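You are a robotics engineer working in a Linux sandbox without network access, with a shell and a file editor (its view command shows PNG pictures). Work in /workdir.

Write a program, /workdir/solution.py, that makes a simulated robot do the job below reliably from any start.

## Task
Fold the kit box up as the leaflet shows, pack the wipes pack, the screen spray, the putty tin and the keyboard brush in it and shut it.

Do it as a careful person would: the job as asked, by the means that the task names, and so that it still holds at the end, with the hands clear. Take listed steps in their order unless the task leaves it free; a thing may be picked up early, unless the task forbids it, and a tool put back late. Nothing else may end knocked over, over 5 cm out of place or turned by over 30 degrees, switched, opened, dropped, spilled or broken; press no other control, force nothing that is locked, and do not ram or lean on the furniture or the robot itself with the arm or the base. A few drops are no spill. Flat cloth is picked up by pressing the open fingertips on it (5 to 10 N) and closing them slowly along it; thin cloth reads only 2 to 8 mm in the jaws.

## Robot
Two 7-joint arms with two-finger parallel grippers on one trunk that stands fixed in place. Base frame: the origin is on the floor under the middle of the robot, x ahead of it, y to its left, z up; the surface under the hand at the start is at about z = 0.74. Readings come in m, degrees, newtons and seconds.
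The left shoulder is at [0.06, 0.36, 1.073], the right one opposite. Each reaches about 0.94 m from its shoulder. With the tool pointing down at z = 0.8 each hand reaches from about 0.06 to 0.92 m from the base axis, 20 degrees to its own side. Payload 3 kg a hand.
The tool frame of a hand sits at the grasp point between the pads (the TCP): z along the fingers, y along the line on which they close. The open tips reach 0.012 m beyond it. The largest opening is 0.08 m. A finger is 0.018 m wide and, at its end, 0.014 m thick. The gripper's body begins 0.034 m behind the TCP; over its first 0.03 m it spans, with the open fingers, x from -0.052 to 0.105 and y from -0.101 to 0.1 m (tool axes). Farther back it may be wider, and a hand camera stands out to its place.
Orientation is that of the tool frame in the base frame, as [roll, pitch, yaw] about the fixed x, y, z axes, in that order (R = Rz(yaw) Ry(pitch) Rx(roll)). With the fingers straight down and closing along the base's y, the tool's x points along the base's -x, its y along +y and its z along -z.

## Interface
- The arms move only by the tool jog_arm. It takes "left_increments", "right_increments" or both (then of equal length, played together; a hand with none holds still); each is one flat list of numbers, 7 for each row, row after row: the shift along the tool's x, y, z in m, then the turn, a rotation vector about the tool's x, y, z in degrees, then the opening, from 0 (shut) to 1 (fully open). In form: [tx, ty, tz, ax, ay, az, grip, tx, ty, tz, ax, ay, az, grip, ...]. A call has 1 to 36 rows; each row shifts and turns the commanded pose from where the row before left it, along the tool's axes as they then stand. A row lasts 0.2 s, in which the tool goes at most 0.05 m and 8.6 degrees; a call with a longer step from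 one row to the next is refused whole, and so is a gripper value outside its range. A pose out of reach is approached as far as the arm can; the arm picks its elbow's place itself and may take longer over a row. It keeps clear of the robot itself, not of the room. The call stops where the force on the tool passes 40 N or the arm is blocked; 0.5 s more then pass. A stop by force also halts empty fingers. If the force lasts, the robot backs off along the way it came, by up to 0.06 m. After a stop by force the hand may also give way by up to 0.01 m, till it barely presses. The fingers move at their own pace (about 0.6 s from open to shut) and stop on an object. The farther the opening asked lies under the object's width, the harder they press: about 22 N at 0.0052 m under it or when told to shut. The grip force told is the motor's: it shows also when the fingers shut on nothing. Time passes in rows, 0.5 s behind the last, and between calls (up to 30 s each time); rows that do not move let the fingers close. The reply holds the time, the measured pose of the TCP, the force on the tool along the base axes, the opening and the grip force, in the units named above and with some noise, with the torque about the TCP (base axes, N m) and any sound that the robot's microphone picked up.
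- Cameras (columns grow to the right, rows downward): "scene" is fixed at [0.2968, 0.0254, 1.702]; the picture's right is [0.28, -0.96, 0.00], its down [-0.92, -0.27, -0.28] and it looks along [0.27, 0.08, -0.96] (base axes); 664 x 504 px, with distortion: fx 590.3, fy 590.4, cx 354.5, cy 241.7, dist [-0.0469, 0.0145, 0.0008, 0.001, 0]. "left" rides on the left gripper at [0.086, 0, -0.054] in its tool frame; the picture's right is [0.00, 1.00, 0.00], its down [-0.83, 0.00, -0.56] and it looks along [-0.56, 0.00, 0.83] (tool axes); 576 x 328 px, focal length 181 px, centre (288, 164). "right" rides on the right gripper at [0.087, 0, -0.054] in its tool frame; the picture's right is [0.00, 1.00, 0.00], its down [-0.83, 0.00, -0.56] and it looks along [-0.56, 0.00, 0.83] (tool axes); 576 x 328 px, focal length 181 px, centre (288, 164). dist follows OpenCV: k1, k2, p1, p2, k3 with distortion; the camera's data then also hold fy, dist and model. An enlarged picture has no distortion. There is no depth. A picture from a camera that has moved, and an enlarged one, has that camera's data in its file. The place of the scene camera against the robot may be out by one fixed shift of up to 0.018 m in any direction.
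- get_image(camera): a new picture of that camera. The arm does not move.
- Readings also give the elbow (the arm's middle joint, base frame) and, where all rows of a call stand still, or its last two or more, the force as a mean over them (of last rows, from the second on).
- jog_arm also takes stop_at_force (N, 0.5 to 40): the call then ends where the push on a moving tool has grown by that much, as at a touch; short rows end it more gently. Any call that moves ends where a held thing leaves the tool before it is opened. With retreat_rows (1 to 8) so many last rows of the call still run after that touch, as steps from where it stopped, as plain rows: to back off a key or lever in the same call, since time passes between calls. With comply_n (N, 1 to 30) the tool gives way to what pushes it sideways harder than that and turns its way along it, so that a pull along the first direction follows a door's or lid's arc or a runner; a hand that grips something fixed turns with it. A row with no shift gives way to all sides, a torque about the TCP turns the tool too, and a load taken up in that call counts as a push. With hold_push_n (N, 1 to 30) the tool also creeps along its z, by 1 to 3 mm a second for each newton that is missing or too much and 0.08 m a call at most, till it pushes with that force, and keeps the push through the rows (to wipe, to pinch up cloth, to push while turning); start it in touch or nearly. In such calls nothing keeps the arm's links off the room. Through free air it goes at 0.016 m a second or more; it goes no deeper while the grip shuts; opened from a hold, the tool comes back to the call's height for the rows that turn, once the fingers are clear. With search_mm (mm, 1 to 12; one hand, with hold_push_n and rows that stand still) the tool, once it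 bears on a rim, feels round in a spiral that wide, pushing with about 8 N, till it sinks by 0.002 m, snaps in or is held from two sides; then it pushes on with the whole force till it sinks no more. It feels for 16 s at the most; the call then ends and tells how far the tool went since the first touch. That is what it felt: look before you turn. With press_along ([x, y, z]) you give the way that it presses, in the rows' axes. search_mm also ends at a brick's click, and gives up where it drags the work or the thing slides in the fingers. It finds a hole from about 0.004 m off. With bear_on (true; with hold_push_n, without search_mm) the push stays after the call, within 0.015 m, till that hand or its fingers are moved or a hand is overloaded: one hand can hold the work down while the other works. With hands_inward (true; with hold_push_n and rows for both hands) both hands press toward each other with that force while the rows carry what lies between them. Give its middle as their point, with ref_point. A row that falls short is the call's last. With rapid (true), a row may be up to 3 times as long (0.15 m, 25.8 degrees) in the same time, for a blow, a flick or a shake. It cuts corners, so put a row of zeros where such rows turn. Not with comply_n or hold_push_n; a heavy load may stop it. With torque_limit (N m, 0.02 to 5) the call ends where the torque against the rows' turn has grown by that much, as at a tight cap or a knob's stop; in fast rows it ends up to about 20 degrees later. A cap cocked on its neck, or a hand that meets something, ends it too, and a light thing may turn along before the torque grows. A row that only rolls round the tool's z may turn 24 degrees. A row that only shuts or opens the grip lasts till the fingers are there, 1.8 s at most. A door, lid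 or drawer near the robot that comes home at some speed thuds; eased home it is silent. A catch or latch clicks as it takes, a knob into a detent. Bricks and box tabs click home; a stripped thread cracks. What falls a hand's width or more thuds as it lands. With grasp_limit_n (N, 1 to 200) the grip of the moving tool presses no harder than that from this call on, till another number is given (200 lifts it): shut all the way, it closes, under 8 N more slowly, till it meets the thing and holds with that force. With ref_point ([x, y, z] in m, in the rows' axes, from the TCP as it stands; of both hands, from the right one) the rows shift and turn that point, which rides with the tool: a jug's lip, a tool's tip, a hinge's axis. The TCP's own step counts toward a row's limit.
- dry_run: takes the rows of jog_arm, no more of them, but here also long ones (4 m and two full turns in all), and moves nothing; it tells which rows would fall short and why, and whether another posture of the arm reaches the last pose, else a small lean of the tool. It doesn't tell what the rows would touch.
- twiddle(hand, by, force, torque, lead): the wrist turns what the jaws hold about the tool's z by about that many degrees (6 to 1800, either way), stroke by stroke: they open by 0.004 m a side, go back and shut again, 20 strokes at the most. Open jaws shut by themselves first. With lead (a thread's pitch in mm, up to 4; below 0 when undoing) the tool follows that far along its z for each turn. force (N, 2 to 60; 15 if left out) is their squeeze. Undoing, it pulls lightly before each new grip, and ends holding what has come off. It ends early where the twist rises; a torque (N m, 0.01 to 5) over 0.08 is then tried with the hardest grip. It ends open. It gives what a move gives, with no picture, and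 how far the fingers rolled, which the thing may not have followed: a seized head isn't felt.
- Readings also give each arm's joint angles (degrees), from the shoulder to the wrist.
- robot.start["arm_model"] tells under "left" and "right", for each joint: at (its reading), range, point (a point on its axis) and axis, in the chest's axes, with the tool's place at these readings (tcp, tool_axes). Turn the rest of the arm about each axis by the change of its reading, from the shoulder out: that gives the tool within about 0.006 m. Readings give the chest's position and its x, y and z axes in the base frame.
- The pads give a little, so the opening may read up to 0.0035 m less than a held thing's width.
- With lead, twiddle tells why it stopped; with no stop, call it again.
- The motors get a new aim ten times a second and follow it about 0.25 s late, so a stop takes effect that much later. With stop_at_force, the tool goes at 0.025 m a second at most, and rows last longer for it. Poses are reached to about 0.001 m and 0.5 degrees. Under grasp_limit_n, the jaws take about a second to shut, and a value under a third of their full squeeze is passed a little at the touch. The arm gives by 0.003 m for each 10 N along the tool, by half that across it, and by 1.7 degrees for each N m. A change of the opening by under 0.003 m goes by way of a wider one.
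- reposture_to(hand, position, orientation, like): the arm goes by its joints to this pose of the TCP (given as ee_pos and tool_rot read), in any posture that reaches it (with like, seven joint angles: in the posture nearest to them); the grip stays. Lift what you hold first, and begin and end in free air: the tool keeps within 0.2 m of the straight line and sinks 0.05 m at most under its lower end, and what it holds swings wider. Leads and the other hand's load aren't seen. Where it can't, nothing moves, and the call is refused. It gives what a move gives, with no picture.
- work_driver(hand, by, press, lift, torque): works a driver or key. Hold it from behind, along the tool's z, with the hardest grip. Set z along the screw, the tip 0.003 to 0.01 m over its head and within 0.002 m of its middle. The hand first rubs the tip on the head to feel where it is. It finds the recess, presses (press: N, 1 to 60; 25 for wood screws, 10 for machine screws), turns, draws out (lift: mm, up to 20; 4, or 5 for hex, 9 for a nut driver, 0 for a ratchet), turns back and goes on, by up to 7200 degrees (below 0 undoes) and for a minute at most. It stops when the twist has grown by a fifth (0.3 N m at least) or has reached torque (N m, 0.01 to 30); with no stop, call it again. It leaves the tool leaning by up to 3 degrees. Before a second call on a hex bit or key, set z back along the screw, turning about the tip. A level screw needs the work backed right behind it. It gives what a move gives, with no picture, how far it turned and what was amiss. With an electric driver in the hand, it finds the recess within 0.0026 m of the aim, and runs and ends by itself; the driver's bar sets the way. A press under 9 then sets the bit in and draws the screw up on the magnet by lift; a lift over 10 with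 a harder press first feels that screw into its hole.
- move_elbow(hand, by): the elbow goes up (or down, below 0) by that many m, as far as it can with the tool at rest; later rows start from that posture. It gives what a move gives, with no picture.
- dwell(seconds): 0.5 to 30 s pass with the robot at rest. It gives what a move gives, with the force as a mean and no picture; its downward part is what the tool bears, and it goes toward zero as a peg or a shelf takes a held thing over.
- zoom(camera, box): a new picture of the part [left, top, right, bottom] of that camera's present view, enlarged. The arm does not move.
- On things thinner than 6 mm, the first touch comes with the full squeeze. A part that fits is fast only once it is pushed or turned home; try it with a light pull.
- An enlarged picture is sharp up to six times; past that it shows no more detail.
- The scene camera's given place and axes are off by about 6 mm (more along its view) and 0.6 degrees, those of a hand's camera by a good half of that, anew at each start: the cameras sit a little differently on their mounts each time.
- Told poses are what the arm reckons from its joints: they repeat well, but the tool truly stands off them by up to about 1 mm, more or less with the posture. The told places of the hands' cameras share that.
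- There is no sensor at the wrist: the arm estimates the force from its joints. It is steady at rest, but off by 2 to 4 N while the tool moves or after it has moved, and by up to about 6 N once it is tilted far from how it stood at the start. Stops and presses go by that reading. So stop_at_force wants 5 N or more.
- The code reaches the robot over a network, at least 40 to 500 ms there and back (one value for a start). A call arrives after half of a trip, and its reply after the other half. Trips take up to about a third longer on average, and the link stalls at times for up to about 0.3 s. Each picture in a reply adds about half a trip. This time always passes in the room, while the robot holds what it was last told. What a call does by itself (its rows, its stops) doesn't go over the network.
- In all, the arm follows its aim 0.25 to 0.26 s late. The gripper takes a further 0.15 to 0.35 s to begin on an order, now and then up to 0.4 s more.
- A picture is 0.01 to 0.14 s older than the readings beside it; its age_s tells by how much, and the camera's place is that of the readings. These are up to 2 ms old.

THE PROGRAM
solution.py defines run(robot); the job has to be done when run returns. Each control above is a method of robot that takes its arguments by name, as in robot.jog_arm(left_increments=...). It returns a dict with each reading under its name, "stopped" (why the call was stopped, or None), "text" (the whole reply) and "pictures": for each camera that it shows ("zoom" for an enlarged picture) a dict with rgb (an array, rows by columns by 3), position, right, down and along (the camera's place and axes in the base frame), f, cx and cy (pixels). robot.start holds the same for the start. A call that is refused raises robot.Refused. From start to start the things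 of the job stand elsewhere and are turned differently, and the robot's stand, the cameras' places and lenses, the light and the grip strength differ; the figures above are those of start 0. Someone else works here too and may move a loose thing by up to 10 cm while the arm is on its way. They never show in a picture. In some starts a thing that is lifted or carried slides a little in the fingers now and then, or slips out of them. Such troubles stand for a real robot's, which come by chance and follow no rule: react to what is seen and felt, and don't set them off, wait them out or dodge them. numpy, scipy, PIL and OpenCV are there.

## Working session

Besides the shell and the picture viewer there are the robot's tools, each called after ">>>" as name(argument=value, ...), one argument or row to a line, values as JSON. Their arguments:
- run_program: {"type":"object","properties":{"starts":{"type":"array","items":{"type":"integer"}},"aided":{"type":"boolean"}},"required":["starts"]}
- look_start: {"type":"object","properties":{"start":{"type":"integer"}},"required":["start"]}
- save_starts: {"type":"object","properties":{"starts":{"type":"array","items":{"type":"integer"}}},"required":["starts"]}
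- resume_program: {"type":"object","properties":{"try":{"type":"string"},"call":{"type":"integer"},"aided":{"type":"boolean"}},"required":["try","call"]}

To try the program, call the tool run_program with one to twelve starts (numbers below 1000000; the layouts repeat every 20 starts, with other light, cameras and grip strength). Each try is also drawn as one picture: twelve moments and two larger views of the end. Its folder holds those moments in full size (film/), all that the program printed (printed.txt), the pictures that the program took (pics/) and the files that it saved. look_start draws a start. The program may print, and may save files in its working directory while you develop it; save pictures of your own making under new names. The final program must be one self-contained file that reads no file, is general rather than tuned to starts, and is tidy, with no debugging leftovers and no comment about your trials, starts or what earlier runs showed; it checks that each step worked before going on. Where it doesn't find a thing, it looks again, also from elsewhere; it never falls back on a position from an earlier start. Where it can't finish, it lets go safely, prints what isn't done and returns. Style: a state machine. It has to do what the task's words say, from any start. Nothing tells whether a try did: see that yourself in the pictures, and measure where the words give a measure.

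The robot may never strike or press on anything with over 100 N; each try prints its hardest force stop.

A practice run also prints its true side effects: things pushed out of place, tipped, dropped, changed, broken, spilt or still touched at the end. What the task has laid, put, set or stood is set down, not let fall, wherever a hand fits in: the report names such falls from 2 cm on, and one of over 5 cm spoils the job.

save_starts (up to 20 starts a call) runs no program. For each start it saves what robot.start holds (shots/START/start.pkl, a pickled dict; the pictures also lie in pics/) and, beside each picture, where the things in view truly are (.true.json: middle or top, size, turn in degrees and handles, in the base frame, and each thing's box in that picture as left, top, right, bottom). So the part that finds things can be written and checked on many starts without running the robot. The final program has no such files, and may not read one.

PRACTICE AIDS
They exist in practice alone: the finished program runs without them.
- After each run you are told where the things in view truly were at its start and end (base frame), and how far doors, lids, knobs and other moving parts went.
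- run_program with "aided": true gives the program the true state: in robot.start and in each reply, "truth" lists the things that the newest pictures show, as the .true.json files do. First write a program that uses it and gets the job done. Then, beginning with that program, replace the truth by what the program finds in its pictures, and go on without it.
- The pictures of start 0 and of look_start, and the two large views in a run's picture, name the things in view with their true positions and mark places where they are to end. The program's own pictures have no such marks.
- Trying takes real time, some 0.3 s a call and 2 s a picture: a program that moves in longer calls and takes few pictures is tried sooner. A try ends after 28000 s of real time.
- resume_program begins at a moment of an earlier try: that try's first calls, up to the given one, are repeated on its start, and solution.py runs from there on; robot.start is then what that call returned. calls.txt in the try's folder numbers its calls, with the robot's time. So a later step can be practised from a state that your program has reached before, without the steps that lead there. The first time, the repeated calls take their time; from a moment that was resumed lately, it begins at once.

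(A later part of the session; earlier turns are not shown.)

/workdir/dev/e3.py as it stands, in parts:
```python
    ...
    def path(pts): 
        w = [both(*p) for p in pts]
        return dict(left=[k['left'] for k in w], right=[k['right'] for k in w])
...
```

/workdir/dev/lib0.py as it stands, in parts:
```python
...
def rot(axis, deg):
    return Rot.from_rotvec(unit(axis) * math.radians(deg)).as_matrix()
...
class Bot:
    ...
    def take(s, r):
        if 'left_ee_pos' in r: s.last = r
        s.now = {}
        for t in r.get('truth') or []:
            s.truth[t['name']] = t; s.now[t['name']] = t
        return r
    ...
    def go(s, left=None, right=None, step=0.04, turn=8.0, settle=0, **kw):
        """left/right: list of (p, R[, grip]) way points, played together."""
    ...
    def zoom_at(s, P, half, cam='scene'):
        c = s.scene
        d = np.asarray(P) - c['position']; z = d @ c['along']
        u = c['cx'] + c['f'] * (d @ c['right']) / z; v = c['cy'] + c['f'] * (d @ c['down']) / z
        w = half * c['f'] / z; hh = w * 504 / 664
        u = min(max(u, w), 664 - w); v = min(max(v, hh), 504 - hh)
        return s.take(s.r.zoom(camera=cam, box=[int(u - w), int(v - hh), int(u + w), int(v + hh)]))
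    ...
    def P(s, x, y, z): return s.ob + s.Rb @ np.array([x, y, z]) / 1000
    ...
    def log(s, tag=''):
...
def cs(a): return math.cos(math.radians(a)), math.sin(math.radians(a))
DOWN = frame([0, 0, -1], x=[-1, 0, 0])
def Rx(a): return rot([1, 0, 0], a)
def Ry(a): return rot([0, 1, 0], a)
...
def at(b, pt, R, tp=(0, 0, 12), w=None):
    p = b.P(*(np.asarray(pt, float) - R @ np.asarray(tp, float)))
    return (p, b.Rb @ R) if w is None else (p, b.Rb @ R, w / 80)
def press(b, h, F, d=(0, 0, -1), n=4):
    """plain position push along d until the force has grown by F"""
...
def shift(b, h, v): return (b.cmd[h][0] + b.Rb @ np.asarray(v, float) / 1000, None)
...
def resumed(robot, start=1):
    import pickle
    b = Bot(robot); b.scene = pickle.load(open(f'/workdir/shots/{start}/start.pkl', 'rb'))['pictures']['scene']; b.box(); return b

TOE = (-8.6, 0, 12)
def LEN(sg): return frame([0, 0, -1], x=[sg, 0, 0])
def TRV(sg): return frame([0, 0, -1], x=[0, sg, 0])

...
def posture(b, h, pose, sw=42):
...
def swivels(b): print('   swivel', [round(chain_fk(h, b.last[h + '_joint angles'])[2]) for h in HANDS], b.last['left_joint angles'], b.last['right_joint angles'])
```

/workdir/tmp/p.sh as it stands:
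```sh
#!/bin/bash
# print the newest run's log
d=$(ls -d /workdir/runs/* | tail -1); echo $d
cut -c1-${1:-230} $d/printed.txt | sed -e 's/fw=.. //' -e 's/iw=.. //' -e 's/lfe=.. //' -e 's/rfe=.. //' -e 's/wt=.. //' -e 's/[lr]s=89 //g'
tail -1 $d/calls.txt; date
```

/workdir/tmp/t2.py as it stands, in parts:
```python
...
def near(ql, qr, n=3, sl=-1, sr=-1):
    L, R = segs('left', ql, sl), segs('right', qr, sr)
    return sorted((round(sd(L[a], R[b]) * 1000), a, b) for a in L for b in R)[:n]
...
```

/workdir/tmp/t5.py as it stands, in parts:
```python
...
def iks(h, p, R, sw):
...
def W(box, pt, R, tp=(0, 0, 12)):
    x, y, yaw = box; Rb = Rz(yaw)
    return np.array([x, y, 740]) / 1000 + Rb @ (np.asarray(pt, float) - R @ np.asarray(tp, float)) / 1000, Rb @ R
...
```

```bash
/workdir/tmp/p.sh
```

```text
/workdir/runs/040_start11
   posture left [-69.   44.   96.6 139.9 -52.8  60.2  -8.6] [-69.3, 42.9, 96.7, 140.0, -51.9, 59.3, -9.3] 3.9 None
   posture right [-51.1  44.7  81.5 121.2 -51.5  62.8 -51.1] [-50.7, 42.6, 80.5, 121.4, -49.4, 61.3, -52.3] 7.1 None
held t=14 | L [ 0.4 70.4 15.3] F[-4.1  9.8 29.9] w80 | R [  -0.2 -118.7  212.7] F[-0.4  0.6 -1.5] w80 |  box[0. 0. 1.] yaw18 tilt0
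pushed z0=0.7 t=20 | L [ 1.5 69.9 15.1] F[-1.1  5.8 29.3] w80 | R [-85.9 -70.1  14.3] F[-15.2  -3.    6. ] w80 |  box[ 1.9 -0.6  1. ] yaw18 tilt0
up t=22 | L [ 2.2 69.5 15.2] F[ 0.8  6.1 28.3] w80 | R [-62.8 -69.4  58.4] F[-1.3  0.3 -0.6] w80 | ls=1 box[ 2.9 -0.9  1. ] yaw19 tilt0
rel t=24 | L [ 2.2 69.5 15.2] F[-0.5  4.9 28.5] w80 | R [-97.1 -70.   74. ] F[-0.8  0.8 -0.6] w80 | ls=1 box[ 2.9 -0.9  1. ] yaw19 tilt0
pushed z0=0.6 t=31 | L [-0.4 69.7 15.2] F[-1.6  2.5 27.2] w80 | R [ 85.2 -71.7  14.7] F[ 7.9 -0.8  1.4] w80 | ls=1 box[-1.3 -0.6  1. ] yaw18 tilt0
up t=32 | L [-0.9 69.7 15.2] F[-0.7  2.8 27.6] w80 | R [ 62.6 -69.7  58.1] F[-2.  -0.3 -0.6] w80 | ls=1 rs=1 box[-2.2 -0.3  1. ] yaw18 tilt0
rel t=34 | L [-0.9 69.6 15.2] F[-0.7  3.8 27.6] w80 | R [ 96.6 -69.4  74. ] F[-0.8  1.  -1.4] w80 | ls=1 rs=1 box[-2.2 -0.3  1. ] yaw18 tilt0
held t=46 | L [ -1.6 329.5  92.6] F[ 0.4  0.9 -0.2] w40 | R [  0.3 150.2  14.9] F[-9.8 -6.7 28.3] w70 | ls=1 rs=1 box[1.3 0.6 2. ] yaw18 tilt0
pushed z0=0.6 t=54 | L [ -0.1 338.7  12.6] F[-1.  25.4  7.9] w40 | R [  2.4 147.8  14.9] F[-5.3 -9.3 27.7] w70 | ls=1 rs=1 box[ 3.8 -1.2  2. ] yaw18 tilt0
up t=55 | L [  0.3 320.4  46.4] F[ 1.6 18.2 18.2] w40 | R [  2.7 146.3  14.9] F[ -4.3 -12.7  26.7] w70 | ls=1 flap=58 rs=1 box[ 4.1 -3.4  2. ] yaw18 tilt0
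rel t=57 | L [ -1.6 347.4  73. ] F[ 1.  -0.7  0. ] w40 | R [  3.3 148.3  14.9] F[-2.3 -7.3 26.5] w70 | ls=1 flap=26 rs=1 box[ 3.8 -1.2  2. ] yaw18 tilt0
31 57.0 s jog_arm
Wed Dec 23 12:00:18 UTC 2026
```

```bash
cd /workdir && cat > tmp/t6.py <<'EOF'
import sys; sys.path.insert(0, 'tmp')
from t5 import *
LAY = {1: (563, 41, -6), 2: (528, 44, 30), 3: (422, -13, 18), 5: (416, -25, -18), 6: (437, 152, -19), 9: (545, -61, 32), 10: (390, -70, 12), 16: (497, 20, 6), 17: (511, -153, 10), 12: (458, -203, 19)}
def cfg(box, far, sg, y, x, z, lean, xh, swn, swf):
    hand = {1: far, -1: 'left' if far == 'right' else 'right'}; sw = {1: swf, -1: swn}
    q = {}
    q[hand[sg]], e1 = iks(hand[sg], *W(box, (sg * x, y, z), Ry(sg * lean) @ LEN(sg), TOE), sw[sg])
    q[hand[-sg]], e2 = iks(hand[-sg], *W(box, (-sg * xh, y, 3), LEN(-sg)), sw[-sg])
    c = near(q['left'], q['right'], 6); c = [k for k in c if not (k[1] in ('cam', 'bar') and k[2] in ('cam', 'bar'))][0]
    return f"{c[0]}" + (c[1][:2] + c[2][:2] if c[0] < 30 else '') + ('!' if max(e1, e2) > 1 else '')
for swn, swf in ((45, 45), (60, 60)):
  for far in ('left', 'right'):
    print('far', far, swn, swf)
    for s, box in LAY.items():
        print('  ', s, box, 'wall', [cfg(box, far, sg, 0, x, z, lean, 50, swn, swf) for sg in (-1, 1) for x, z, lean in ((100, 40, 3), (50, 30, 12))],
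              'wing', [cfg(box, far, sg, 220, x, z, lean, 58, swn, swf) for sg in (-1, 1) for x, z, lean in ((45, 12, 12),)])
EOF
time python3 tmp/t6.py
```

```text
far left 45 45
   1 (563, 41, -6) wall ['-32j6fl', '-47j6fl', '-42j6fl', '-55j6fl'] wing ['-60j6wr', '-57stfl']
   2 (528, 44, 30) wall ['47', '25flca', '24j6fl', '7j6fl'] wing ['33', '5j6fl']
   3 (422, -13, 18) wall ['33', '10flj6', '30', '13j6fl'] wing ['-1flj6', '5j6fl']
   5 (416, -25, -18) wall ['-44flj6!', '-66flj6!', '-35j6fl!', '-49j6fl!'] wing ['-56j6wr', '-55j6fl']
   6 (437, 152, -19) wall ['-40j6fl!', '-61j6fl!', '-42j6fl', '-56j6fl'] wing ['-53j6fl!', '-44stfl!']
   9 (545, -61, 32) wall ['52', '25flca', '32', '15j6fl'] wing ['33', '27j6wr']
   10 (390, -70, 12) wall ['15flj6', '-8flj6', '29j6fl', '11j6fl'] wing ['-20flj6', '4wrj6']
   16 (497, 20, 6) wall ['8j6fl', '-5j6fl', '-14j6fl', '-29j6fl'] wing ['-25j6wr', '-44j6fl']
   17 (511, -153, 10) wall ['11j6fl', '-2j6fl', '-9j6fl', '-22j6fl'] wing ['7flj6', '-17j6fl']
   12 (458, -203, 19) wall ['43', '25flca', '24j6fl', '9j6fl'] wing ['0flj6', '26j6wr']
far right 45 45
   1 (563, 41, -6) wall ['48', '25cafl', '32', '18flj6'] wing ['18cafl!', '16flca!']
   2 (528, 44, 30) wall ['-4flj6!', '-28flj6!', '-6flj6', '-20flj6'] wing ['-22wrj6!', '-10flj6']
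   3 (422, -13, 18) wall ['17j6fl!', '-6j6fl!', '23flj6', '7flj6'] wing ['-5j6wr!', '18wrj6!']
   5 (416, -25, -18) wall ['62', '25cafl', '62', '25flca'] wing ['33', '33']
   6 (437, 152, -19) wall ['62', '25cafl', '62', '25flca'] wing ['32!', '27flca!']
   9 (545, -61, 32) wall ['-10flj6!', '-33flj6!', '-10flj6', '-24flj6'] wing ['-35wrj6!', '-25flj6!']
   10 (390, -70, 12) wall ['21j6fl!', '-2j6fl!', '36', '19flj6'] wing ['-7j6fl!', '19j6fl!']
   16 (497, 20, 6) wall ['43', '25cafl', '28flj6', '12flj6'] wing ['25flj6', '9wrj6']
   17 (511, -153, 10) wall ['25flj6', '8flj6', '12flj6', '-4flj6'] wing ['28j6wr', '14wrj6']
   12 (458, -203, 19) wall ['17flj6', '-4flj6!', '6flj6', '-10flj6'] wing ['-18j6fl!', '4flj6!']
far left 60 60
   1 (563, 41, -6) wall ['-26j6fl', '-41j6fl', '-39j6fl', '-50j6fl'] wing ['-59j6wr', '-61stfl']
   2 (528, 44, 30) wall ['54', '25flca', '34', '20j6fl'] wing ['33', '14j6wr']
   3 (422, -13, 18) wall ['32', '14flj6', '39', '25cafl'] wing ['-2flj6', '13j6fl']
   5 (416, -25, -18) wall ['-54flj6!', '-69flj6!', '-32j6fl!', '-45flj6!'] wing ['-56j6wr!', '-55j6fl']
   6 (437, 152, -19) wall ['-45flj6!', '-62j6fl!', '-40j6fl!', '-54j6fl!'] wing ['-52j6fl!', '-44stfl!']
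   9 (545, -61, 32) wall ['59', '25flca', '41', '25cafl'] wing ['33', '33']
   10 (390, -70, 12) wall ['16flj6', '-2flj6', '30', '17flj6'] wing ['-19flj6', '-1flj6']
   16 (497, 20, 6) wall ['14j6fl', '1j6fl', '-6j6fl', '-18j6fl'] wing ['-21j6wr', '-36j6fl']
   17 (511, -153, 10) wall ['19j6fl', '6j6fl', '-2j6fl', '-12j6fl'] wing ['8flj6', '-5j6fl']
   12 (458, -203, 19) wall ['50', '25flca', '32', '20j6fl'] wing ['6flj6', '26flj6']
far right 60 60
   1 (563, 41, -6) wall ['54', '25cafl', '38', '25flca'] wing ['18cafl!', '16flca!']
   2 (528, 44, 30) wall ['-5flj6!', '-25flj6!', '-2flj6', '-15flj6'] wing ['-8wrj6!', '-5flj6']
   3 (422, -13, 18) wall ['7j6fl!', '-11j6fl!', '25flj6!', '11flj6!'] wing ['7j6wr!', '25j6fl']
   5 (416, -25, -18) wall ['62', '25cafl', '62', '25flca'] wing ['33', '33']
   6 (437, 152, -19) wall ['62', '25cafl', '62', '25flca'] wing ['32!', '27flca!']
   9 (545, -61, 32) wall ['-12flj6!', '-33flj6!', '-7flj6', '-20flj6'] wing ['-28j6fl!', '-22flj6!']
   10 (390, -70, 12) wall ['10j6fl!', '-8j6fl!', '31!', '15j6fl!'] wing ['4j6wr!', '23j6fl']
   16 (497, 20, 6) wall ['49', '25cafl', '34', '21flj6'] wing ['29flj6', '13wrj6']
   17 (511, -153, 10) wall ['29flj6', '13flj6', '18flj6', '4flj6'] wing ['30', '22wrj6']
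   12 (458, -203, 19) wall ['14flj6!', '-5flj6!', '11flj6', '-3flj6'] wing ['-25j6wr!', '0j6fl!']
real	0m21.530s
user	0m20.588s
sys	0m0.134s
```

```bash
cd /workdir && cat > dev/e23.py <<'EOF'

def edge(hx, L, th, lam, pre, zmin=5.5):
    """toe (outward, height) for a panel at angle th"""
    c, s = cs(th)
    if th < 90 - lam:
        ex, ez = hx + L * c + 1.5 * s, 1.5 + L * s - 1.5 * c
        z = max(zmin, ez - 8); x = ex - (ez - z) * math.tan(math.radians(lam))
        return x - pre, z
    r = L - 8
    return hx + r * c + (1.5 - pre) * s, 1.5 + r * s - (1.5 - pre) * c
def run(robot):
    b = resumed(robot)
    b.zoom_at(b.P(0, 200, 0), 0.15); b.box()
    b.go(left=shift(b, 'left', (0, 0, 120)), right=shift(b, 'right', (0, 0, 120)))
    posture(b, 'left', at(b, (0, 330, 200), TRV(1)), 50); posture(b, 'right', at(b, (0, 0, 200), TRV(-1)), 45)
    b.go(right=[at(b, (0, 150, 100), TRV(-1), w=30), at(b, (0, 150, 5), TRV(-1))], left=[at(b, (0, 320, 100), TRV(1), w=80)], settle=1)
    press(b, 'right', 28); b.box(); b.log('held'); swivels(b)
    for sg in (-1, 1):
        R = Ry(sg * 5) @ Rx(-22) @ TRV(1)
        def f(th, pre):
            x, z = edge(74.5, 38.2, th, 5, pre, 6.5)
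            return at(b, (sg * x, 255, z), R, (0, sg * 40, 12), 80)
        b.go(left=[at(b, (sg * 120, 255, 55), R, (0, sg * 40, 12), 80), f(15, -5)], settle=1); swivels(b)
        b.go(left=[f(15, 2), f(22, 5), f(30, 6), f(45, 6), f(60, 6), f(75, 5), f(90, 5), f(110, 4), f(130, 3), f(150, 2), f(165, 2)], step=0.008, settle=1); b.log('165')
        b.go(left=[f(150, 0), f(120, -2), f(100, -4), f(80, -6), at(b, (sg * 90, 255, 60), R, (0, sg * 40, 12), 80)], step=0.015, settle=1); b.log('rel')
    R = Rx(-15) @ TRV(1)
    def f(th, pre):
        y, z = edge(291, 40, th, 15, pre)
        return at(b, (0, y, z), R, TOE, 40)
    b.go(left=[at(b, (0, 340, 60), R, TOE, 40), f(18, -5)], settle=1)
    b.go(left=[f(18, 2), f(25, 3), f(35, 3), f(45, 3), f(60, 3), f(75, 3), f(90, 3), f(110, 3), f(130, 3), f(150, 2), f(168, 2)], step=0.008, settle=1); b.log('168')
    b.go(left=[f(150, 0), f(120, -2), f(100, -4), f(80, -6), at(b, (0, 310, 70), R, TOE, 40)], step=0.015, settle=1); b.log('rel')
    b.go(right=[shift(b, 'right', (0, 0, 10)), shift(b, 'right', (0, 0, 80))], step=0.02, settle=1); b.log('free')
    b.take(robot.get_image(camera='right')); b.take(robot.get_image(camera='left'))
EOF
cat dev/lib0.py dev/e23.py > solution.py
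```

```text
(no output)
```

>>> resume_program(
  try="036_start1",
  call=128,
  aided=true,
)

```text
start 1: the program ran to its end; ended at 366 s after 21 calls; force stops 0; side effects: none; picture: runs/041_start1/film.png
truly, at the start (base frame, m): kit box middle [0.563, 0.041, 0.741], turned -6.0 degrees; wipes pack middle [0.794, 0.116, 0.75], turned 81.0 degrees; kit box inside top [0.563, 0.043, 0.743], turned -6.0 degrees; screen spray middle [0.781, 0.29, 0.75], turned 24.0 degrees; putty tin middle [0.743, -0.104, 0.75], turned -140.0 degrees; keyboard brush middle [0.803, -0.006, 0.749], turned -148.0 degrees; kit box inner wall middle [0.546, -0.122, 0.741], turned to 0.0 degrees (shut 90.0, open 0.0); kit box wall top middle [0.549, -0.095, 0.741], turned to -0.0 degrees (shut 90.0, open 0.0); kit box front wall middle [0.552, -0.067, 0.741], turned to -0.0 degrees (shut 90.0, open 0.0); kit box left front ear middle [0.449, -0.057, 0.741], turned to -0.0 degrees (shut 90.0, open 0.0); kit box lid middle [0.586, 0.252, 0.741], turned to 0.0 degrees (shut 90.0, open 0.0); kit box lid flap middle [0.596, 0.351, 0.741], turned to 0.0 degrees (shut 90.0, open 0.0); kit box right front ear middle [0.655, -0.079, 0.741], turned to -0.0 degrees (shut 90.0, open 0.0); kit box right lid wing middle [0.679, 0.246, 0.741], turned to 0.0 degrees (shut 90.0, open 0.0); kit box left lid wing middle [0.493, 0.265, 0.741], turned to 0.0 degrees (shut 90.0, open 0.0); kit box back wall middle [0.575, 0.149, 0.741], turned to -0.0 degrees (shut 90.0, open 0.0)
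truly, at the end (base frame, m): kit box middle [0.561, 0.037, 0.742], turned -7.0 degrees; wipes pack middle [0.794, 0.116, 0.75], turned 81.0 degrees; kit box inside top [0.562, 0.039, 0.743], turned -7.0 degrees; screen spray middle [0.781, 0.29, 0.75], turned 24.0 degrees; putty tin middle [0.743, -0.104, 0.75], turned -140.0 degrees; keyboard brush middle [0.803, -0.006, 0.749], turned -148.0 degrees; kit box lid flap middle [0.599, 0.326, 0.762], turned to 88.9 degrees (shut 90.0, open 0.0); kit box back wall middle [0.575, 0.145, 0.742], turned to -0.0 degrees (shut 90.0, open 0.0); kit box left back ear middle [0.52, 0.13, 0.766], turned to 77.3 degrees (shut 90.0, open 0.0); kit box right back ear middle [0.624, 0.115, 0.766], turned to 79.9 degrees (shut 90.0, open 0.0); kit box lid middle [0.589, 0.247, 0.741], turned to 0.0 degrees (shut 90.0, open 0.0); kit box left lid wing middle [0.514, 0.26, 0.76], turned to 86.5 degrees (shut 90.0, open 0.0); kit box right lid wing middle [0.682, 0.238, 0.744], turned to 8.6 degrees (shut 90.0, open 0.0); kit box left side middle [0.483, 0.047, 0.766], turned to 89.0 degrees (shut 90.0, open 0.0); kit box right side middle [0.64, 0.027, 0.766], turned to 89.0 degrees (shut 90.0, open 0.0); kit box wall top middle [0.551, -0.044, 0.791], turned to 86.0 degrees (shut 90.0, open 0.0)
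truly, parts that move: kit box inner wall turns from 90 (shut) to 0 (open) degrees: 0 at the start, 0 to 93.1 on the way, 93.1 at the end; kit box wall top turns from 90 (shut) to 0 (open) degrees: -0 at the start, -0 to 86 on the way, 86 at the end; kit box front wall turns from 90 (shut) to 0 (open) degrees: -0 at the start, -0 to 89.4 on the way, 89.4 at the end; kit box left front ear turns from 90 (shut) to 0 (open) degrees: -0 at the start, -0 to 89.6 on the way, 89.6 at the end; kit box lid turns from 90 (shut) to 0 (open) degrees: 0 at the start, 0 to 0.2 on the way, 0 at the end; kit box lid flap turns from 90 (shut) to 0 (open) degrees: 0 at the start, 0 to 170.5 on the way, 88.9 at the end; kit box right front ear turns from 90 (shut) to 0 (open) degrees: -0 at the start, -0 to -0 on the way, -0 at the end; kit box right lid wing turns from 90 (shut) to 0 (open) degrees: 0 at the start, 0 to 14.1 on the way, 8.6 at the end
   posture left [-78.5  49.1  85.9 124.2 -55.9  65.6 -59.4] [-78.2, 46.9, 85.0, 124.3, -53.8, 64.1, -60.7] 321.9 None
   posture right [-18.2  48.3  69.5 102.2 -49.6  66.7 -16.6] [-17.1, 46.1, 67.4, 102.4, -47.1, 65.3, -17.6] 324.8 None
held t=334 | L [ -1.7 319.6 112.3] F[ 0.2 -0.6  1.1] w80 | R [ -0.6 150.6  14.5] F[-5.4 -8.1 27.9] w31 | iw=93 lbe=77 llw=15 ls=89 flap=18 rbe=80 rlw=14 rs=89 box[0. 0. 2.] yaw-6 tilt0
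   swivel [48, 48] [-69.0, 51.4, 70.6, 125.4, -64.2, 54.9, -54.8] [17.4, 75.7, 49.2, 64.6, -56.0, 61.9, -16.0]
   swivel [57, 48] [-75.8, 65.0, 59.7, 137.3, -74.8, 32.9, -55.3] [17.4, 75.7, 49.2, 64.5, -56.0, 61.9, -16.1]
165 t=341 | L [ -6.2 259.8  25.5] F[-1.1 -1.2  7.6] w80 | R [  4.1 150.5  14.6] F[ 3.9 -3.2 25.4] w30 | iw=93 lbe=77 llw=166 ls=89 flap=18 rbe=80 rlw=14 rs=89 box[1.  0.1 2. ] yaw-8 tilt0
rel t=344 | L [-51.8 259.6  74.4] F[-0.1  0.1 -1.1] w80 | R [  4.1 150.5  14.6] F[ 3.7 -3.4 25.6] w30 | iw=93 lbe=77 llw=87 ls=89 flap=18 rbe=80 rlw=14 rs=89 box[1.  0.1 2. ] yaw-8 tilt0
   swivel [62, 48] [-54.1, 74.7, 62.9, 102.6, -54.2, 54.1, -66.7] [17.6, 76.0, 49.0, 63.7, -55.9, 62.0, -16.3]
165 t=350 | L [  6.4 259.6  23.5] F[ 2.1 -1.9  0.9] w80 | R [  4.  150.6  14.6] F[ 2.8 -4.5 26. ] w30 | iw=93 lbe=77 llw=87 ls=89 flap=18 rbe=80 rlw=8 rs=89 box[1.  0.1 2. ] yaw-8 tilt0
rel t=353 | L [ 50.8 260.   74.3] F[ 1.4 -0.5  0.7] w80 | R [  3.9 150.6  14.6] F[ 2.9 -3.6 25.8] w30 | iw=93 lbe=77 llw=87 ls=89 flap=18 rbe=80 rlw=8 rs=89 box[1.  0.1 2. ] yaw-8 tilt0
168 t=360 | L [ -0.2 272.7  18.8] F[-1.2  3.3  5.7] w40 | R [  3.8 150.7  14.6] F[ 2.8 -4.2 25.8] w30 | iw=93 lbe=77 llw=86 ls=89 flap=170 rbe=80 rlw=8 rs=89 box[1.  0.1 2. ] yaw-8 tilt0
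rel t=363 | L [ -0.3 321.8  79.3] F[ 0.8 -1.3  0.9] w40 | R [  3.8 150.8  14.6] F[ 2.9 -4.1 25.8] w30 | iw=93 lbe=77 llw=86 ls=89 flap=89 rbe=80 rlw=8 rs=89 box[1.  0.1 2. ] yaw-8 tilt0
free t=365 | L [ -0.2 322.1  79.1] F[0.1 0.1 0. ] w40 | R [ -0.7 149.2  79.8] F[-0.3 -0.1  0.1] w30 | lbe=77 llw=86 ls=89 flap=89 rbe=80 rlw=9 rs=89 wt=86 box[-2.  -0.2  2. ] yaw-7 tilt0
```

```bash
/workdir/tmp/p.sh
```

```text
/workdir/runs/041_start1
   posture left [-78.5  49.1  85.9 124.2 -55.9  65.6 -59.4] [-78.2, 46.9, 85.0, 124.3, -53.8, 64.1, -60.7] 321.9 None
   posture right [-18.2  48.3  69.5 102.2 -49.6  66.7 -16.6] [-17.1, 46.1, 67.4, 102.4, -47.1, 65.3, -17.6] 324.8 None
held t=334 | L [ -1.7 319.6 112.3] F[ 0.2 -0.6  1.1] w80 | R [ -0.6 150.6  14.5] F[-5.4 -8.1 27.9] w31 | lbe=77 llw=15 flap=18 rbe=80 rlw=14 box[0. 0. 2.] yaw-6 tilt0
   swivel [48, 48] [-69.0, 51.4, 70.6, 125.4, -64.2, 54.9, -54.8] [17.4, 75.7, 49.2, 64.6, -56.0, 61.9, -16.0]
   swivel [57, 48] [-75.8, 65.0, 59.7, 137.3, -74.8, 32.9, -55.3] [17.4, 75.7, 49.2, 64.5, -56.0, 61.9, -16.1]
165 t=341 | L [ -6.2 259.8  25.5] F[-1.1 -1.2  7.6] w80 | R [  4.1 150.5  14.6] F[ 3.9 -3.2 25.4] w30 | lbe=77 llw=166 flap=18 rbe=80 rlw=14 box[1.  0.1 2. ] yaw-8 tilt0
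rel t=344 | L [-51.8 259.6  74.4] F[-0.1  0.1 -1.1] w80 | R [  4.1 150.5  14.6] F[ 3.7 -3.4 25.6] w30 | lbe=77 llw=87 flap=18 rbe=80 rlw=14 box[1.  0.1 2. ] yaw-8 tilt0
   swivel [62, 48] [-54.1, 74.7, 62.9, 102.6, -54.2, 54.1, -66.7] [17.6, 76.0, 49.0, 63.7, -55.9, 62.0, -16.3]
165 t=350 | L [  6.4 259.6  23.5] F[ 2.1 -1.9  0.9] w80 | R [  4.  150.6  14.6] F[ 2.8 -4.5 26. ] w30 | lbe=77 llw=87 flap=18 rbe=80 rlw=8 box[1.  0.1 2. ] yaw-8 tilt0
rel t=353 | L [ 50.8 260.   74.3] F[ 1.4 -0.5  0.7] w80 | R [  3.9 150.6  14.6] F[ 2.9 -3.6 25.8] w30 | lbe=77 llw=87 flap=18 rbe=80 rlw=8 box[1.  0.1 2. ] yaw-8 tilt0
168 t=360 | L [ -0.2 272.7  18.8] F[-1.2  3.3  5.7] w40 | R [  3.8 150.7  14.6] F[ 2.8 -4.2 25.8] w30 | lbe=77 llw=86 flap=170 rbe=80 rlw=8 box[1.  0.1 2. ] yaw-8 tilt0
rel t=363 | L [ -0.3 321.8  79.3] F[ 0.8 -1.3  0.9] w40 | R [  3.8 150.8  14.6] F[ 2.9 -4.1 25.8] w30 | lbe=77 llw=86 flap=89 rbe=80 rlw=8 box[1.  0.1 2. ] yaw-8 tilt0
free t=365 | L [ -0.2 322.1  79.1] F[0.1 0.1 0. ] w40 | R [ -0.7 149.2  79.8] F[-0.3 -0.1  0.1] w30 | lbe=77 llw=86 flap=89 rbe=80 rlw=9 box[-2.  -0.2  2. ] yaw-7 tilt0
149 365.6 s get_image
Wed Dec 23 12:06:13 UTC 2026
```

```bash
cd /workdir && python3 - <<'EOF'
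s=open('dev/e23.py').read()
head=s[:s.index('def run')]
open('dev/lib0.py','a').write(head)
EOF
cat > dev/e24.py <<'EOF'

def run(robot):
    b = resumed(robot)
    b.zoom_at(b.P(0, 200, 0), 0.15); b.box()
    b.go(right=[at(b, (0, 150, 60), TRV(-1), w=60), at(b, (0, 150, 5), TRV(-1))], left=[at(b, (0, 320, 100), TRV(1), w=80)], settle=1)
    press(b, 'right', 32); b.box(); b.log('held'); swivels(b)
    for sg, t0 in ((1, 9), (-1, 85)):
        R = Ry(sg * 5) @ Rx(-22) @ TRV(1)
        def f(th, pre):
            x, z = edge(74.5, 38.2, th, 5, pre, 4)
            return at(b, (sg * x, 255, z), R, (0, sg * 40, 12), 80)
        b.go(left=[at(b, (sg * 125, 255, 60), R, (0, sg * 40, 12), 80), f(t0, -10)], settle=1)
        b.go(left=[f(t, p) for t, p in ((9, 4), (16, 6), (22, 6), (30, 6), (45, 6), (60, 6), (75, 5), (90, 5), (110, 4), (130, 3), (150, 3), (170, 4)) if t >= t0], step=0.008, settle=4); b.log('170')
        b.go(left=[f(150, 0), f(120, -2), f(100, -4), f(85, -6), at(b, (sg * 90, 255, 60), R, (0, sg * 40, 12), 80)], step=0.015, settle=1); b.log('rel'); b.box()
    R = Rx(-15) @ TRV(1)
    def f(th, pre):
        y, z = edge(291, 40, th, 15, pre)
        return at(b, (0, y, z), R, TOE, 40)
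    b.go(left=[at(b, (0, 310, 70), R, TOE, 40), f(85, -6)], settle=1)
    b.go(left=[f(90, 3), f(110, 3), f(130, 3), f(150, 2), f(170, 4)], step=0.008, settle=15); b.log('170')
    b.go(left=[f(150, 0), f(120, -2), f(100, -4), f(80, -6), at(b, (0, 310, 70), R, TOE, 40)], step=0.015, settle=1); b.log('rel')
    b.go(right=[shift(b, 'right', (0, 0, 10)), shift(b, 'right', (0, 0, 90))], step=0.02, settle=1); b.log('free')
    b.zoom_at(b.P(0, 120, 20), 0.2); b.box()
    RH = Rx(33) @ TRV(-1)
    b.go(right=[at(b, (0, -60, 100), TRV(-1), w=80), at(b, (0, -86, 70), RH), at(b, (0, -86, 55), RH)], left=[at(b, (0, 290, 100), DOWN, w=30)], settle=1)
    press(b, 'right', 22); b.log('stand'); b.box()
    b.go(left=[at(b, (0, 289, 16), DOWN), (None, None, 0)], settle=3); b.log('pinch')
    p0, R0 = b.cmd['left']; c = b.P(0, 84, 1.5); A = b.P(0, 291, 1.5); ax = b.Rb @ np.array([1., 0, 0])
    f = lambda a: (c + rot(ax, a) @ (A - c) + rot(ax, a * 0.55) @ (p0 - A), rot(ax, a * 0.55) @ R0)
    b.go(left=[f(a) for a in (10, 20, 30, 40, 50, 58)], step=0.03, settle=1); b.log('58'); swivels(b)
    b.go(left=[f(a) for a in (45, 35, 28)] + [(None, None, 0.4)], step=0.03, settle=2); b.log('open')
    b.go(left=shift(b, 'left', (0, 0, 60)), settle=1); b.log('off')
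EOF
cat dev/lib0.py dev/e24.py > solution.py
```

```text
(no output)
```

>>> resume_program(
  try="041_start1",
  call=147,
  aided=true,
)

```text
start 1: the program ran to its end; ended at 429 s after 25 calls; force stops 0; side effects: kit box front is still touched; kit box roll is still touched; picture: runs/042_start1/film.png
truly, at the start (base frame, m): kit box middle [0.563, 0.041, 0.741], turned -6.0 degrees; wipes pack middle [0.794, 0.116, 0.75], turned 81.0 degrees; kit box inside top [0.563, 0.043, 0.743], turned -6.0 degrees; screen spray middle [0.781, 0.29, 0.75], turned 24.0 degrees; putty tin middle [0.743, -0.104, 0.75], turned -140.0 degrees; keyboard brush middle [0.803, -0.006, 0.749], turned -148.0 degrees; kit box inner wall middle [0.546, -0.122, 0.741], turned to 0.0 degrees (shut 90.0, open 0.0); kit box wall top middle [0.549, -0.095, 0.741], turned to -0.0 degrees (shut 90.0, open 0.0); kit box front wall middle [0.552, -0.067, 0.741], turned to -0.0 degrees (shut 90.0, open 0.0); kit box left front ear middle [0.449, -0.057, 0.741], turned to -0.0 degrees (shut 90.0, open 0.0); kit box lid middle [0.586, 0.252, 0.741], turned to 0.0 degrees (shut 90.0, open 0.0); kit box lid flap middle [0.596, 0.351, 0.741], turned to 0.0 degrees (shut 90.0, open 0.0); kit box right front ear middle [0.655, -0.079, 0.741], turned to -0.0 degrees (shut 90.0, open 0.0); kit box right lid wing middle [0.679, 0.246, 0.741], turned to 0.0 degrees (shut 90.0, open 0.0); kit box left lid wing middle [0.493, 0.265, 0.741], turned to 0.0 degrees (shut 90.0, open 0.0); kit box back wall middle [0.575, 0.149, 0.741], turned to -0.0 degrees (shut 90.0, open 0.0)
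truly, at the end (base frame, m): kit box middle [0.565, 0.04, 0.742], turned -6.0 degrees; wipes pack middle [0.794, 0.116, 0.75], turned 81.0 degrees; kit box inside top [0.565, 0.042, 0.743], turned -6.0 degrees; screen spray middle [0.781, 0.29, 0.75], turned 24.0 degrees; putty tin middle [0.743, -0.104, 0.75], turned -140.0 degrees; keyboard brush middle [0.803, -0.006, 0.749], turned -148.0 degrees; kit box wall top middle [0.556, -0.041, 0.791], turned to 86.0 degrees (shut 90.0, open 0.0); kit box front wall middle [0.556, -0.044, 0.766], turned to 89.4 degrees (shut 90.0, open 0.0); kit box inner wall middle [0.557, -0.037, 0.767], turned to 93.2 degrees (shut 90.0, open 0.0); kit box left front ear middle [0.506, -0.035, 0.766], turned to 89.6 degrees (shut 90.0, open 0.0); kit box lid flap middle [0.595, 0.322, 0.804], turned to 80.2 degrees (shut 90.0, open 0.0); kit box right side middle [0.644, 0.031, 0.766], turned to 89.0 degrees (shut 90.0, open 0.0); kit box left side middle [0.486, 0.048, 0.766], turned to 89.0 degrees (shut 90.0, open 0.0); kit box left lid wing middle [0.515, 0.254, 0.782], turned to 95.3 degrees (shut 90.0, open 0.0); kit box lid middle [0.587, 0.248, 0.763], turned to 15.7 degrees (shut 90.0, open 0.0); kit box right lid wing middle [0.66, 0.238, 0.782], turned to 92.9 degrees (shut 90.0, open 0.0)
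truly, parts that move: kit box inner wall turns from 90 (shut) to 0 (open) degrees: 0 at the start, 0 to 93.2 on the way, 93.2 at the end; kit box wall top turns from 90 (shut) to 0 (open) degrees: -0 at the start, -0 to 86 on the way, 86 at the end; kit box front wall turns from 90 (shut) to 0 (open) degrees: -0 at the start, -0 to 90.5 on the way, 89.4 at the end; kit box left front ear turns from 90 (shut) to 0 (open) degrees: -0 at the start, -0 to 90.7 on the way, 89.6 at the end; kit box lid turns from 90 (shut) to 0 (open) degrees: 0 at the start, 0 to 47.4 on the way, 15.7 at the end; kit box lid flap turns from 90 (shut) to 0 (open) degrees: 0 at the start, 0 to 172 on the way, 80.2 at the end; kit box right front ear turns from 90 (shut) to 0 (open) degrees: -0 at the start, -0 to -0 on the way, -0 at the end; kit box right lid wing turns from 90 (shut) to 0 (open) degrees: 0 at the start, 0 to 172 on the way, 92.9 at the end
8.5, 52.2, 70.7, 124.3, -64.2, 55.5, -55.8] [17.9, 75.6, 48.5, 64.0, -55.1, 61.9, -15.7]
170 t=383 | L [  7.  258.5  23.2] F[ 3.6 -3.5 12.4] w80 | R [ -2.8 152.7  14.5] F[-6.1 -5.  28.8] w60 | iw=93 lbe=77 llw=86 ls=89 flap=89 rbe=80 rlw=172 rs=89 box[2.7 2.4 2. ] yaw-6 tilt0
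rel t=385 | L [ 51.3 258.8  74. ] F[-0.3 -0.7 -0.6] w80 | R [ -2.7 152.9  14.5] F[-6.2 -4.8 29.1] w60 | iw=93 lbe=77 llw=86 ls=89 flap=89 rbe=80 rlw=93 rs=89 box[2.7 2.4 2. ] yaw-6 tilt0
170 t=392 | L [ -6.4 258.9  23.5] F[-7.  -1.1 15.5] w80 | R [ -2.4 150.8  14.6] F[-3.6 -1.2 26.8] w60 | iw=93 lbe=77 llw=172 ls=89 flap=89 rbe=80 rlw=93 rs=89 box[-1.  -0.1  2. ] yaw-6 tilt0
rel t=394 | L [-50.5 258.5  73.9] F[ 1.5 -1.1  0.1] w80 | R [ -2.4 150.8  14.6] F[-4.1 -2.1 27.6] w60 | iw=93 lbe=77 llw=95 ls=89 flap=89 rbe=80 rlw=93 rs=89 box[-1.  -0.1  2. ] yaw-6 tilt0
170 t=402 | L [  0.8 271.5  18.6] F[-3.8  4.3 14.8] w40 | R [ -1.2 150.9  14.6] F[-3.6 -1.1 26.8] w60 | iw=93 lbe=77 llw=95 ls=89 flap=172 rbe=80 rlw=93 rs=89 box[1.  0.1 2. ] yaw-6 tilt0
rel t=405 | L [  1.  321.2  79.7] F[-0.  -0.6  0.5] w40 | R [ -1.1 150.9  14.6] F[-4.2 -1.3 27.4] w60 | iw=93 lbe=77 llw=95 ls=89 flap=100 rbe=80 rlw=93 rs=89 box[1.  0.1 2. ] yaw-6 tilt0
free t=407 | L [  1.5 321.3  79.3] F[ 1.8 -1.5  0. ] w40 | R [ -0.6 147.2  88.6] F[-0.5 -0.8 -0.4] w60 | lbe=77 llw=95 ls=89 flap=100 rbe=80 rlw=93 rs=89 wt=86 box[ 0.2 -2.   2. ] yaw-6 tilt0
stand t=418 | L [ -0.2 289.4 112.7] F[-0.2 -1.7 -0.3] w30 | R [ -0.6 -91.8  60.2] F[-4.1 -2.7 21.3] w80 | fw=90 iw=93 lfe=90 llw=95 ls=89 flap=100 rlw=93 rs=89 wt=86 box[0. 0. 1.] yaw-6 tilt0
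pinch t=421 | L [ -0.8 290.9  28. ] F[-0.3  1.9  2.8] w3 | R [ -0.5 -91.7  60.1] F[-2.8 -2.5 20. ] w80 | fw=90 iw=93 lfe=90 llw=95 ls=89 flap=91 rlw=93 rs=89 wt=86 box[0. 0. 1.] yaw-6 tilt0
58 t=425 | L [ -0.5 177.5 198.7] F[-1.3 -0.   1.6] w3 | R [  0.4 -93.4  59.8] F[-2.  -6.6 20.3] w80 | fw=90 iw=93 lfe=91 llw=95 ls=89 l=47 flap=54 rlw=93 rs=89 wt=86 box[-0.1  1.   7. ] yaw-6 tilt4
   swivel [23, 52] [-28.7, 26.8, 57.7, 117.6, -54.1, 74.5, 51.3] [-38.8, 64.1, 57.0, 123.6, -65.2, 17.3, -25.2]
open t=428 | L [ -0.4 257.  123.6] F[-0.6 -1.   3.5] w32 | R [  0.4 -91.2  59.7] F[ 0.4  0.4 19.1] w80 | fw=89 iw=93 lfe=90 llw=95 ls=89 l=16 flap=80 rlw=93 rs=89 wt=86 box[0.8 2.1 2. ] yaw-6 tilt0
off t=429 | L [ -0.4 257.8 183.3] F[ 0.6 -1.1 -0.5] w32 | R [  0.4 -91.3  59.7] F[ 0.3  0.  19. ] w80 | fw=89 iw=93 lfe=90 llw=95 ls=89 l=16 flap=80 rlw=93 rs=89 wt=86 box[0.8 2.1 2. ] yaw-6 tilt0
```

```bash
/workdir/tmp/p.sh | head -12
```

```text
/workdir/runs/042_start1
held t=374 | L [ -0.7 318.4 112.9] F[ 0.9 -1.   0.7] w80 | R [ -0.7 149.7  14.6] F[-4.7 -9.  29.8] w60 | lbe=77 llw=86 flap=89 rbe=80 rlw=9 box[0. 0. 2.] yaw-7 tilt0
   swivel [48, 47] [-68.5, 52.2, 70.7, 124.3, -64.2, 55.5, -55.8] [17.9, 75.6, 48.5, 64.0, -55.1, 61.9, -15.7]
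170 t=383 | L [  7.  258.5  23.2] F[ 3.6 -3.5 12.4] w80 | R [ -2.8 152.7  14.5] F[-6.1 -5.  28.8] w60 | lbe=77 llw=86 flap=89 rbe=80 rlw=172 box[2.7 2.4 2. ] yaw-6 tilt0
rel t=385 | L [ 51.3 258.8  74. ] F[-0.3 -0.7 -0.6] w80 | R [ -2.7 152.9  14.5] F[-6.2 -4.8 29.1] w60 | lbe=77 llw=86 flap=89 rbe=80 rlw=93 box[2.7 2.4 2. ] yaw-6 tilt0
170 t=392 | L [ -6.4 258.9  23.5] F[-7.  -1.1 15.5] w80 | R [ -2.4 150.8  14.6] F[-3.6 -1.2 26.8] w60 | lbe=77 llw=172 flap=89 rbe=80 rlw=93 box[-1.  -0.1  2. ] yaw-6 tilt0
rel t=394 | L [-50.5 258.5  73.9] F[ 1.5 -1.1  0.1] w80 | R [ -2.4 150.8  14.6] F[-4.1 -2.1 27.6] w60 | lbe=77 llw=95 flap=89 rbe=80 rlw=93 box[-1.  -0.1  2. ] yaw-6 tilt0
170 t=402 | L [  0.8 271.5  18.6] F[-3.8  4.3 14.8] w40 | R [ -1.2 150.9  14.6] F[-3.6 -1.1 26.8] w60 | lbe=77 llw=95 flap=172 rbe=80 rlw=93 box[1.  0.1 2. ] yaw-6 tilt0
rel t=405 | L [  1.  321.2  79.7] F[-0.  -0.6  0.5] w40 | R [ -1.1 150.9  14.6] F[-4.2 -1.3 27.4] w60 | lbe=77 llw=95 flap=100 rbe=80 rlw=93 box[1.  0.1 2. ] yaw-6 tilt0
free t=407 | L [  1.5 321.3  79.3] F[ 1.8 -1.5  0. ] w40 | R [ -0.6 147.2  88.6] F[-0.5 -0.8 -0.4] w60 | lbe=77 llw=95 flap=100 rbe=80 rlw=93 box[ 0.2 -2.   2. ] yaw-6 tilt0
stand t=418 | L [ -0.2 289.4 112.7] F[-0.2 -1.7 -0.3] w30 | R [ -0.6 -91.8  60.2] F[-4.1 -2.7 21.3] w80 | llw=95 flap=100 rlw=93 box[0. 0. 1.] yaw-6 tilt0
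pinch t=421 | L [ -0.8 290.9  28. ] F[-0.3  1.9  2.8] w3 | R [ -0.5 -91.7  60.1] F[-2.8 -2.5 20. ] w80 | llw=95 flap=91 rlw=93 box[0. 0. 1.] yaw-6 tilt0
```

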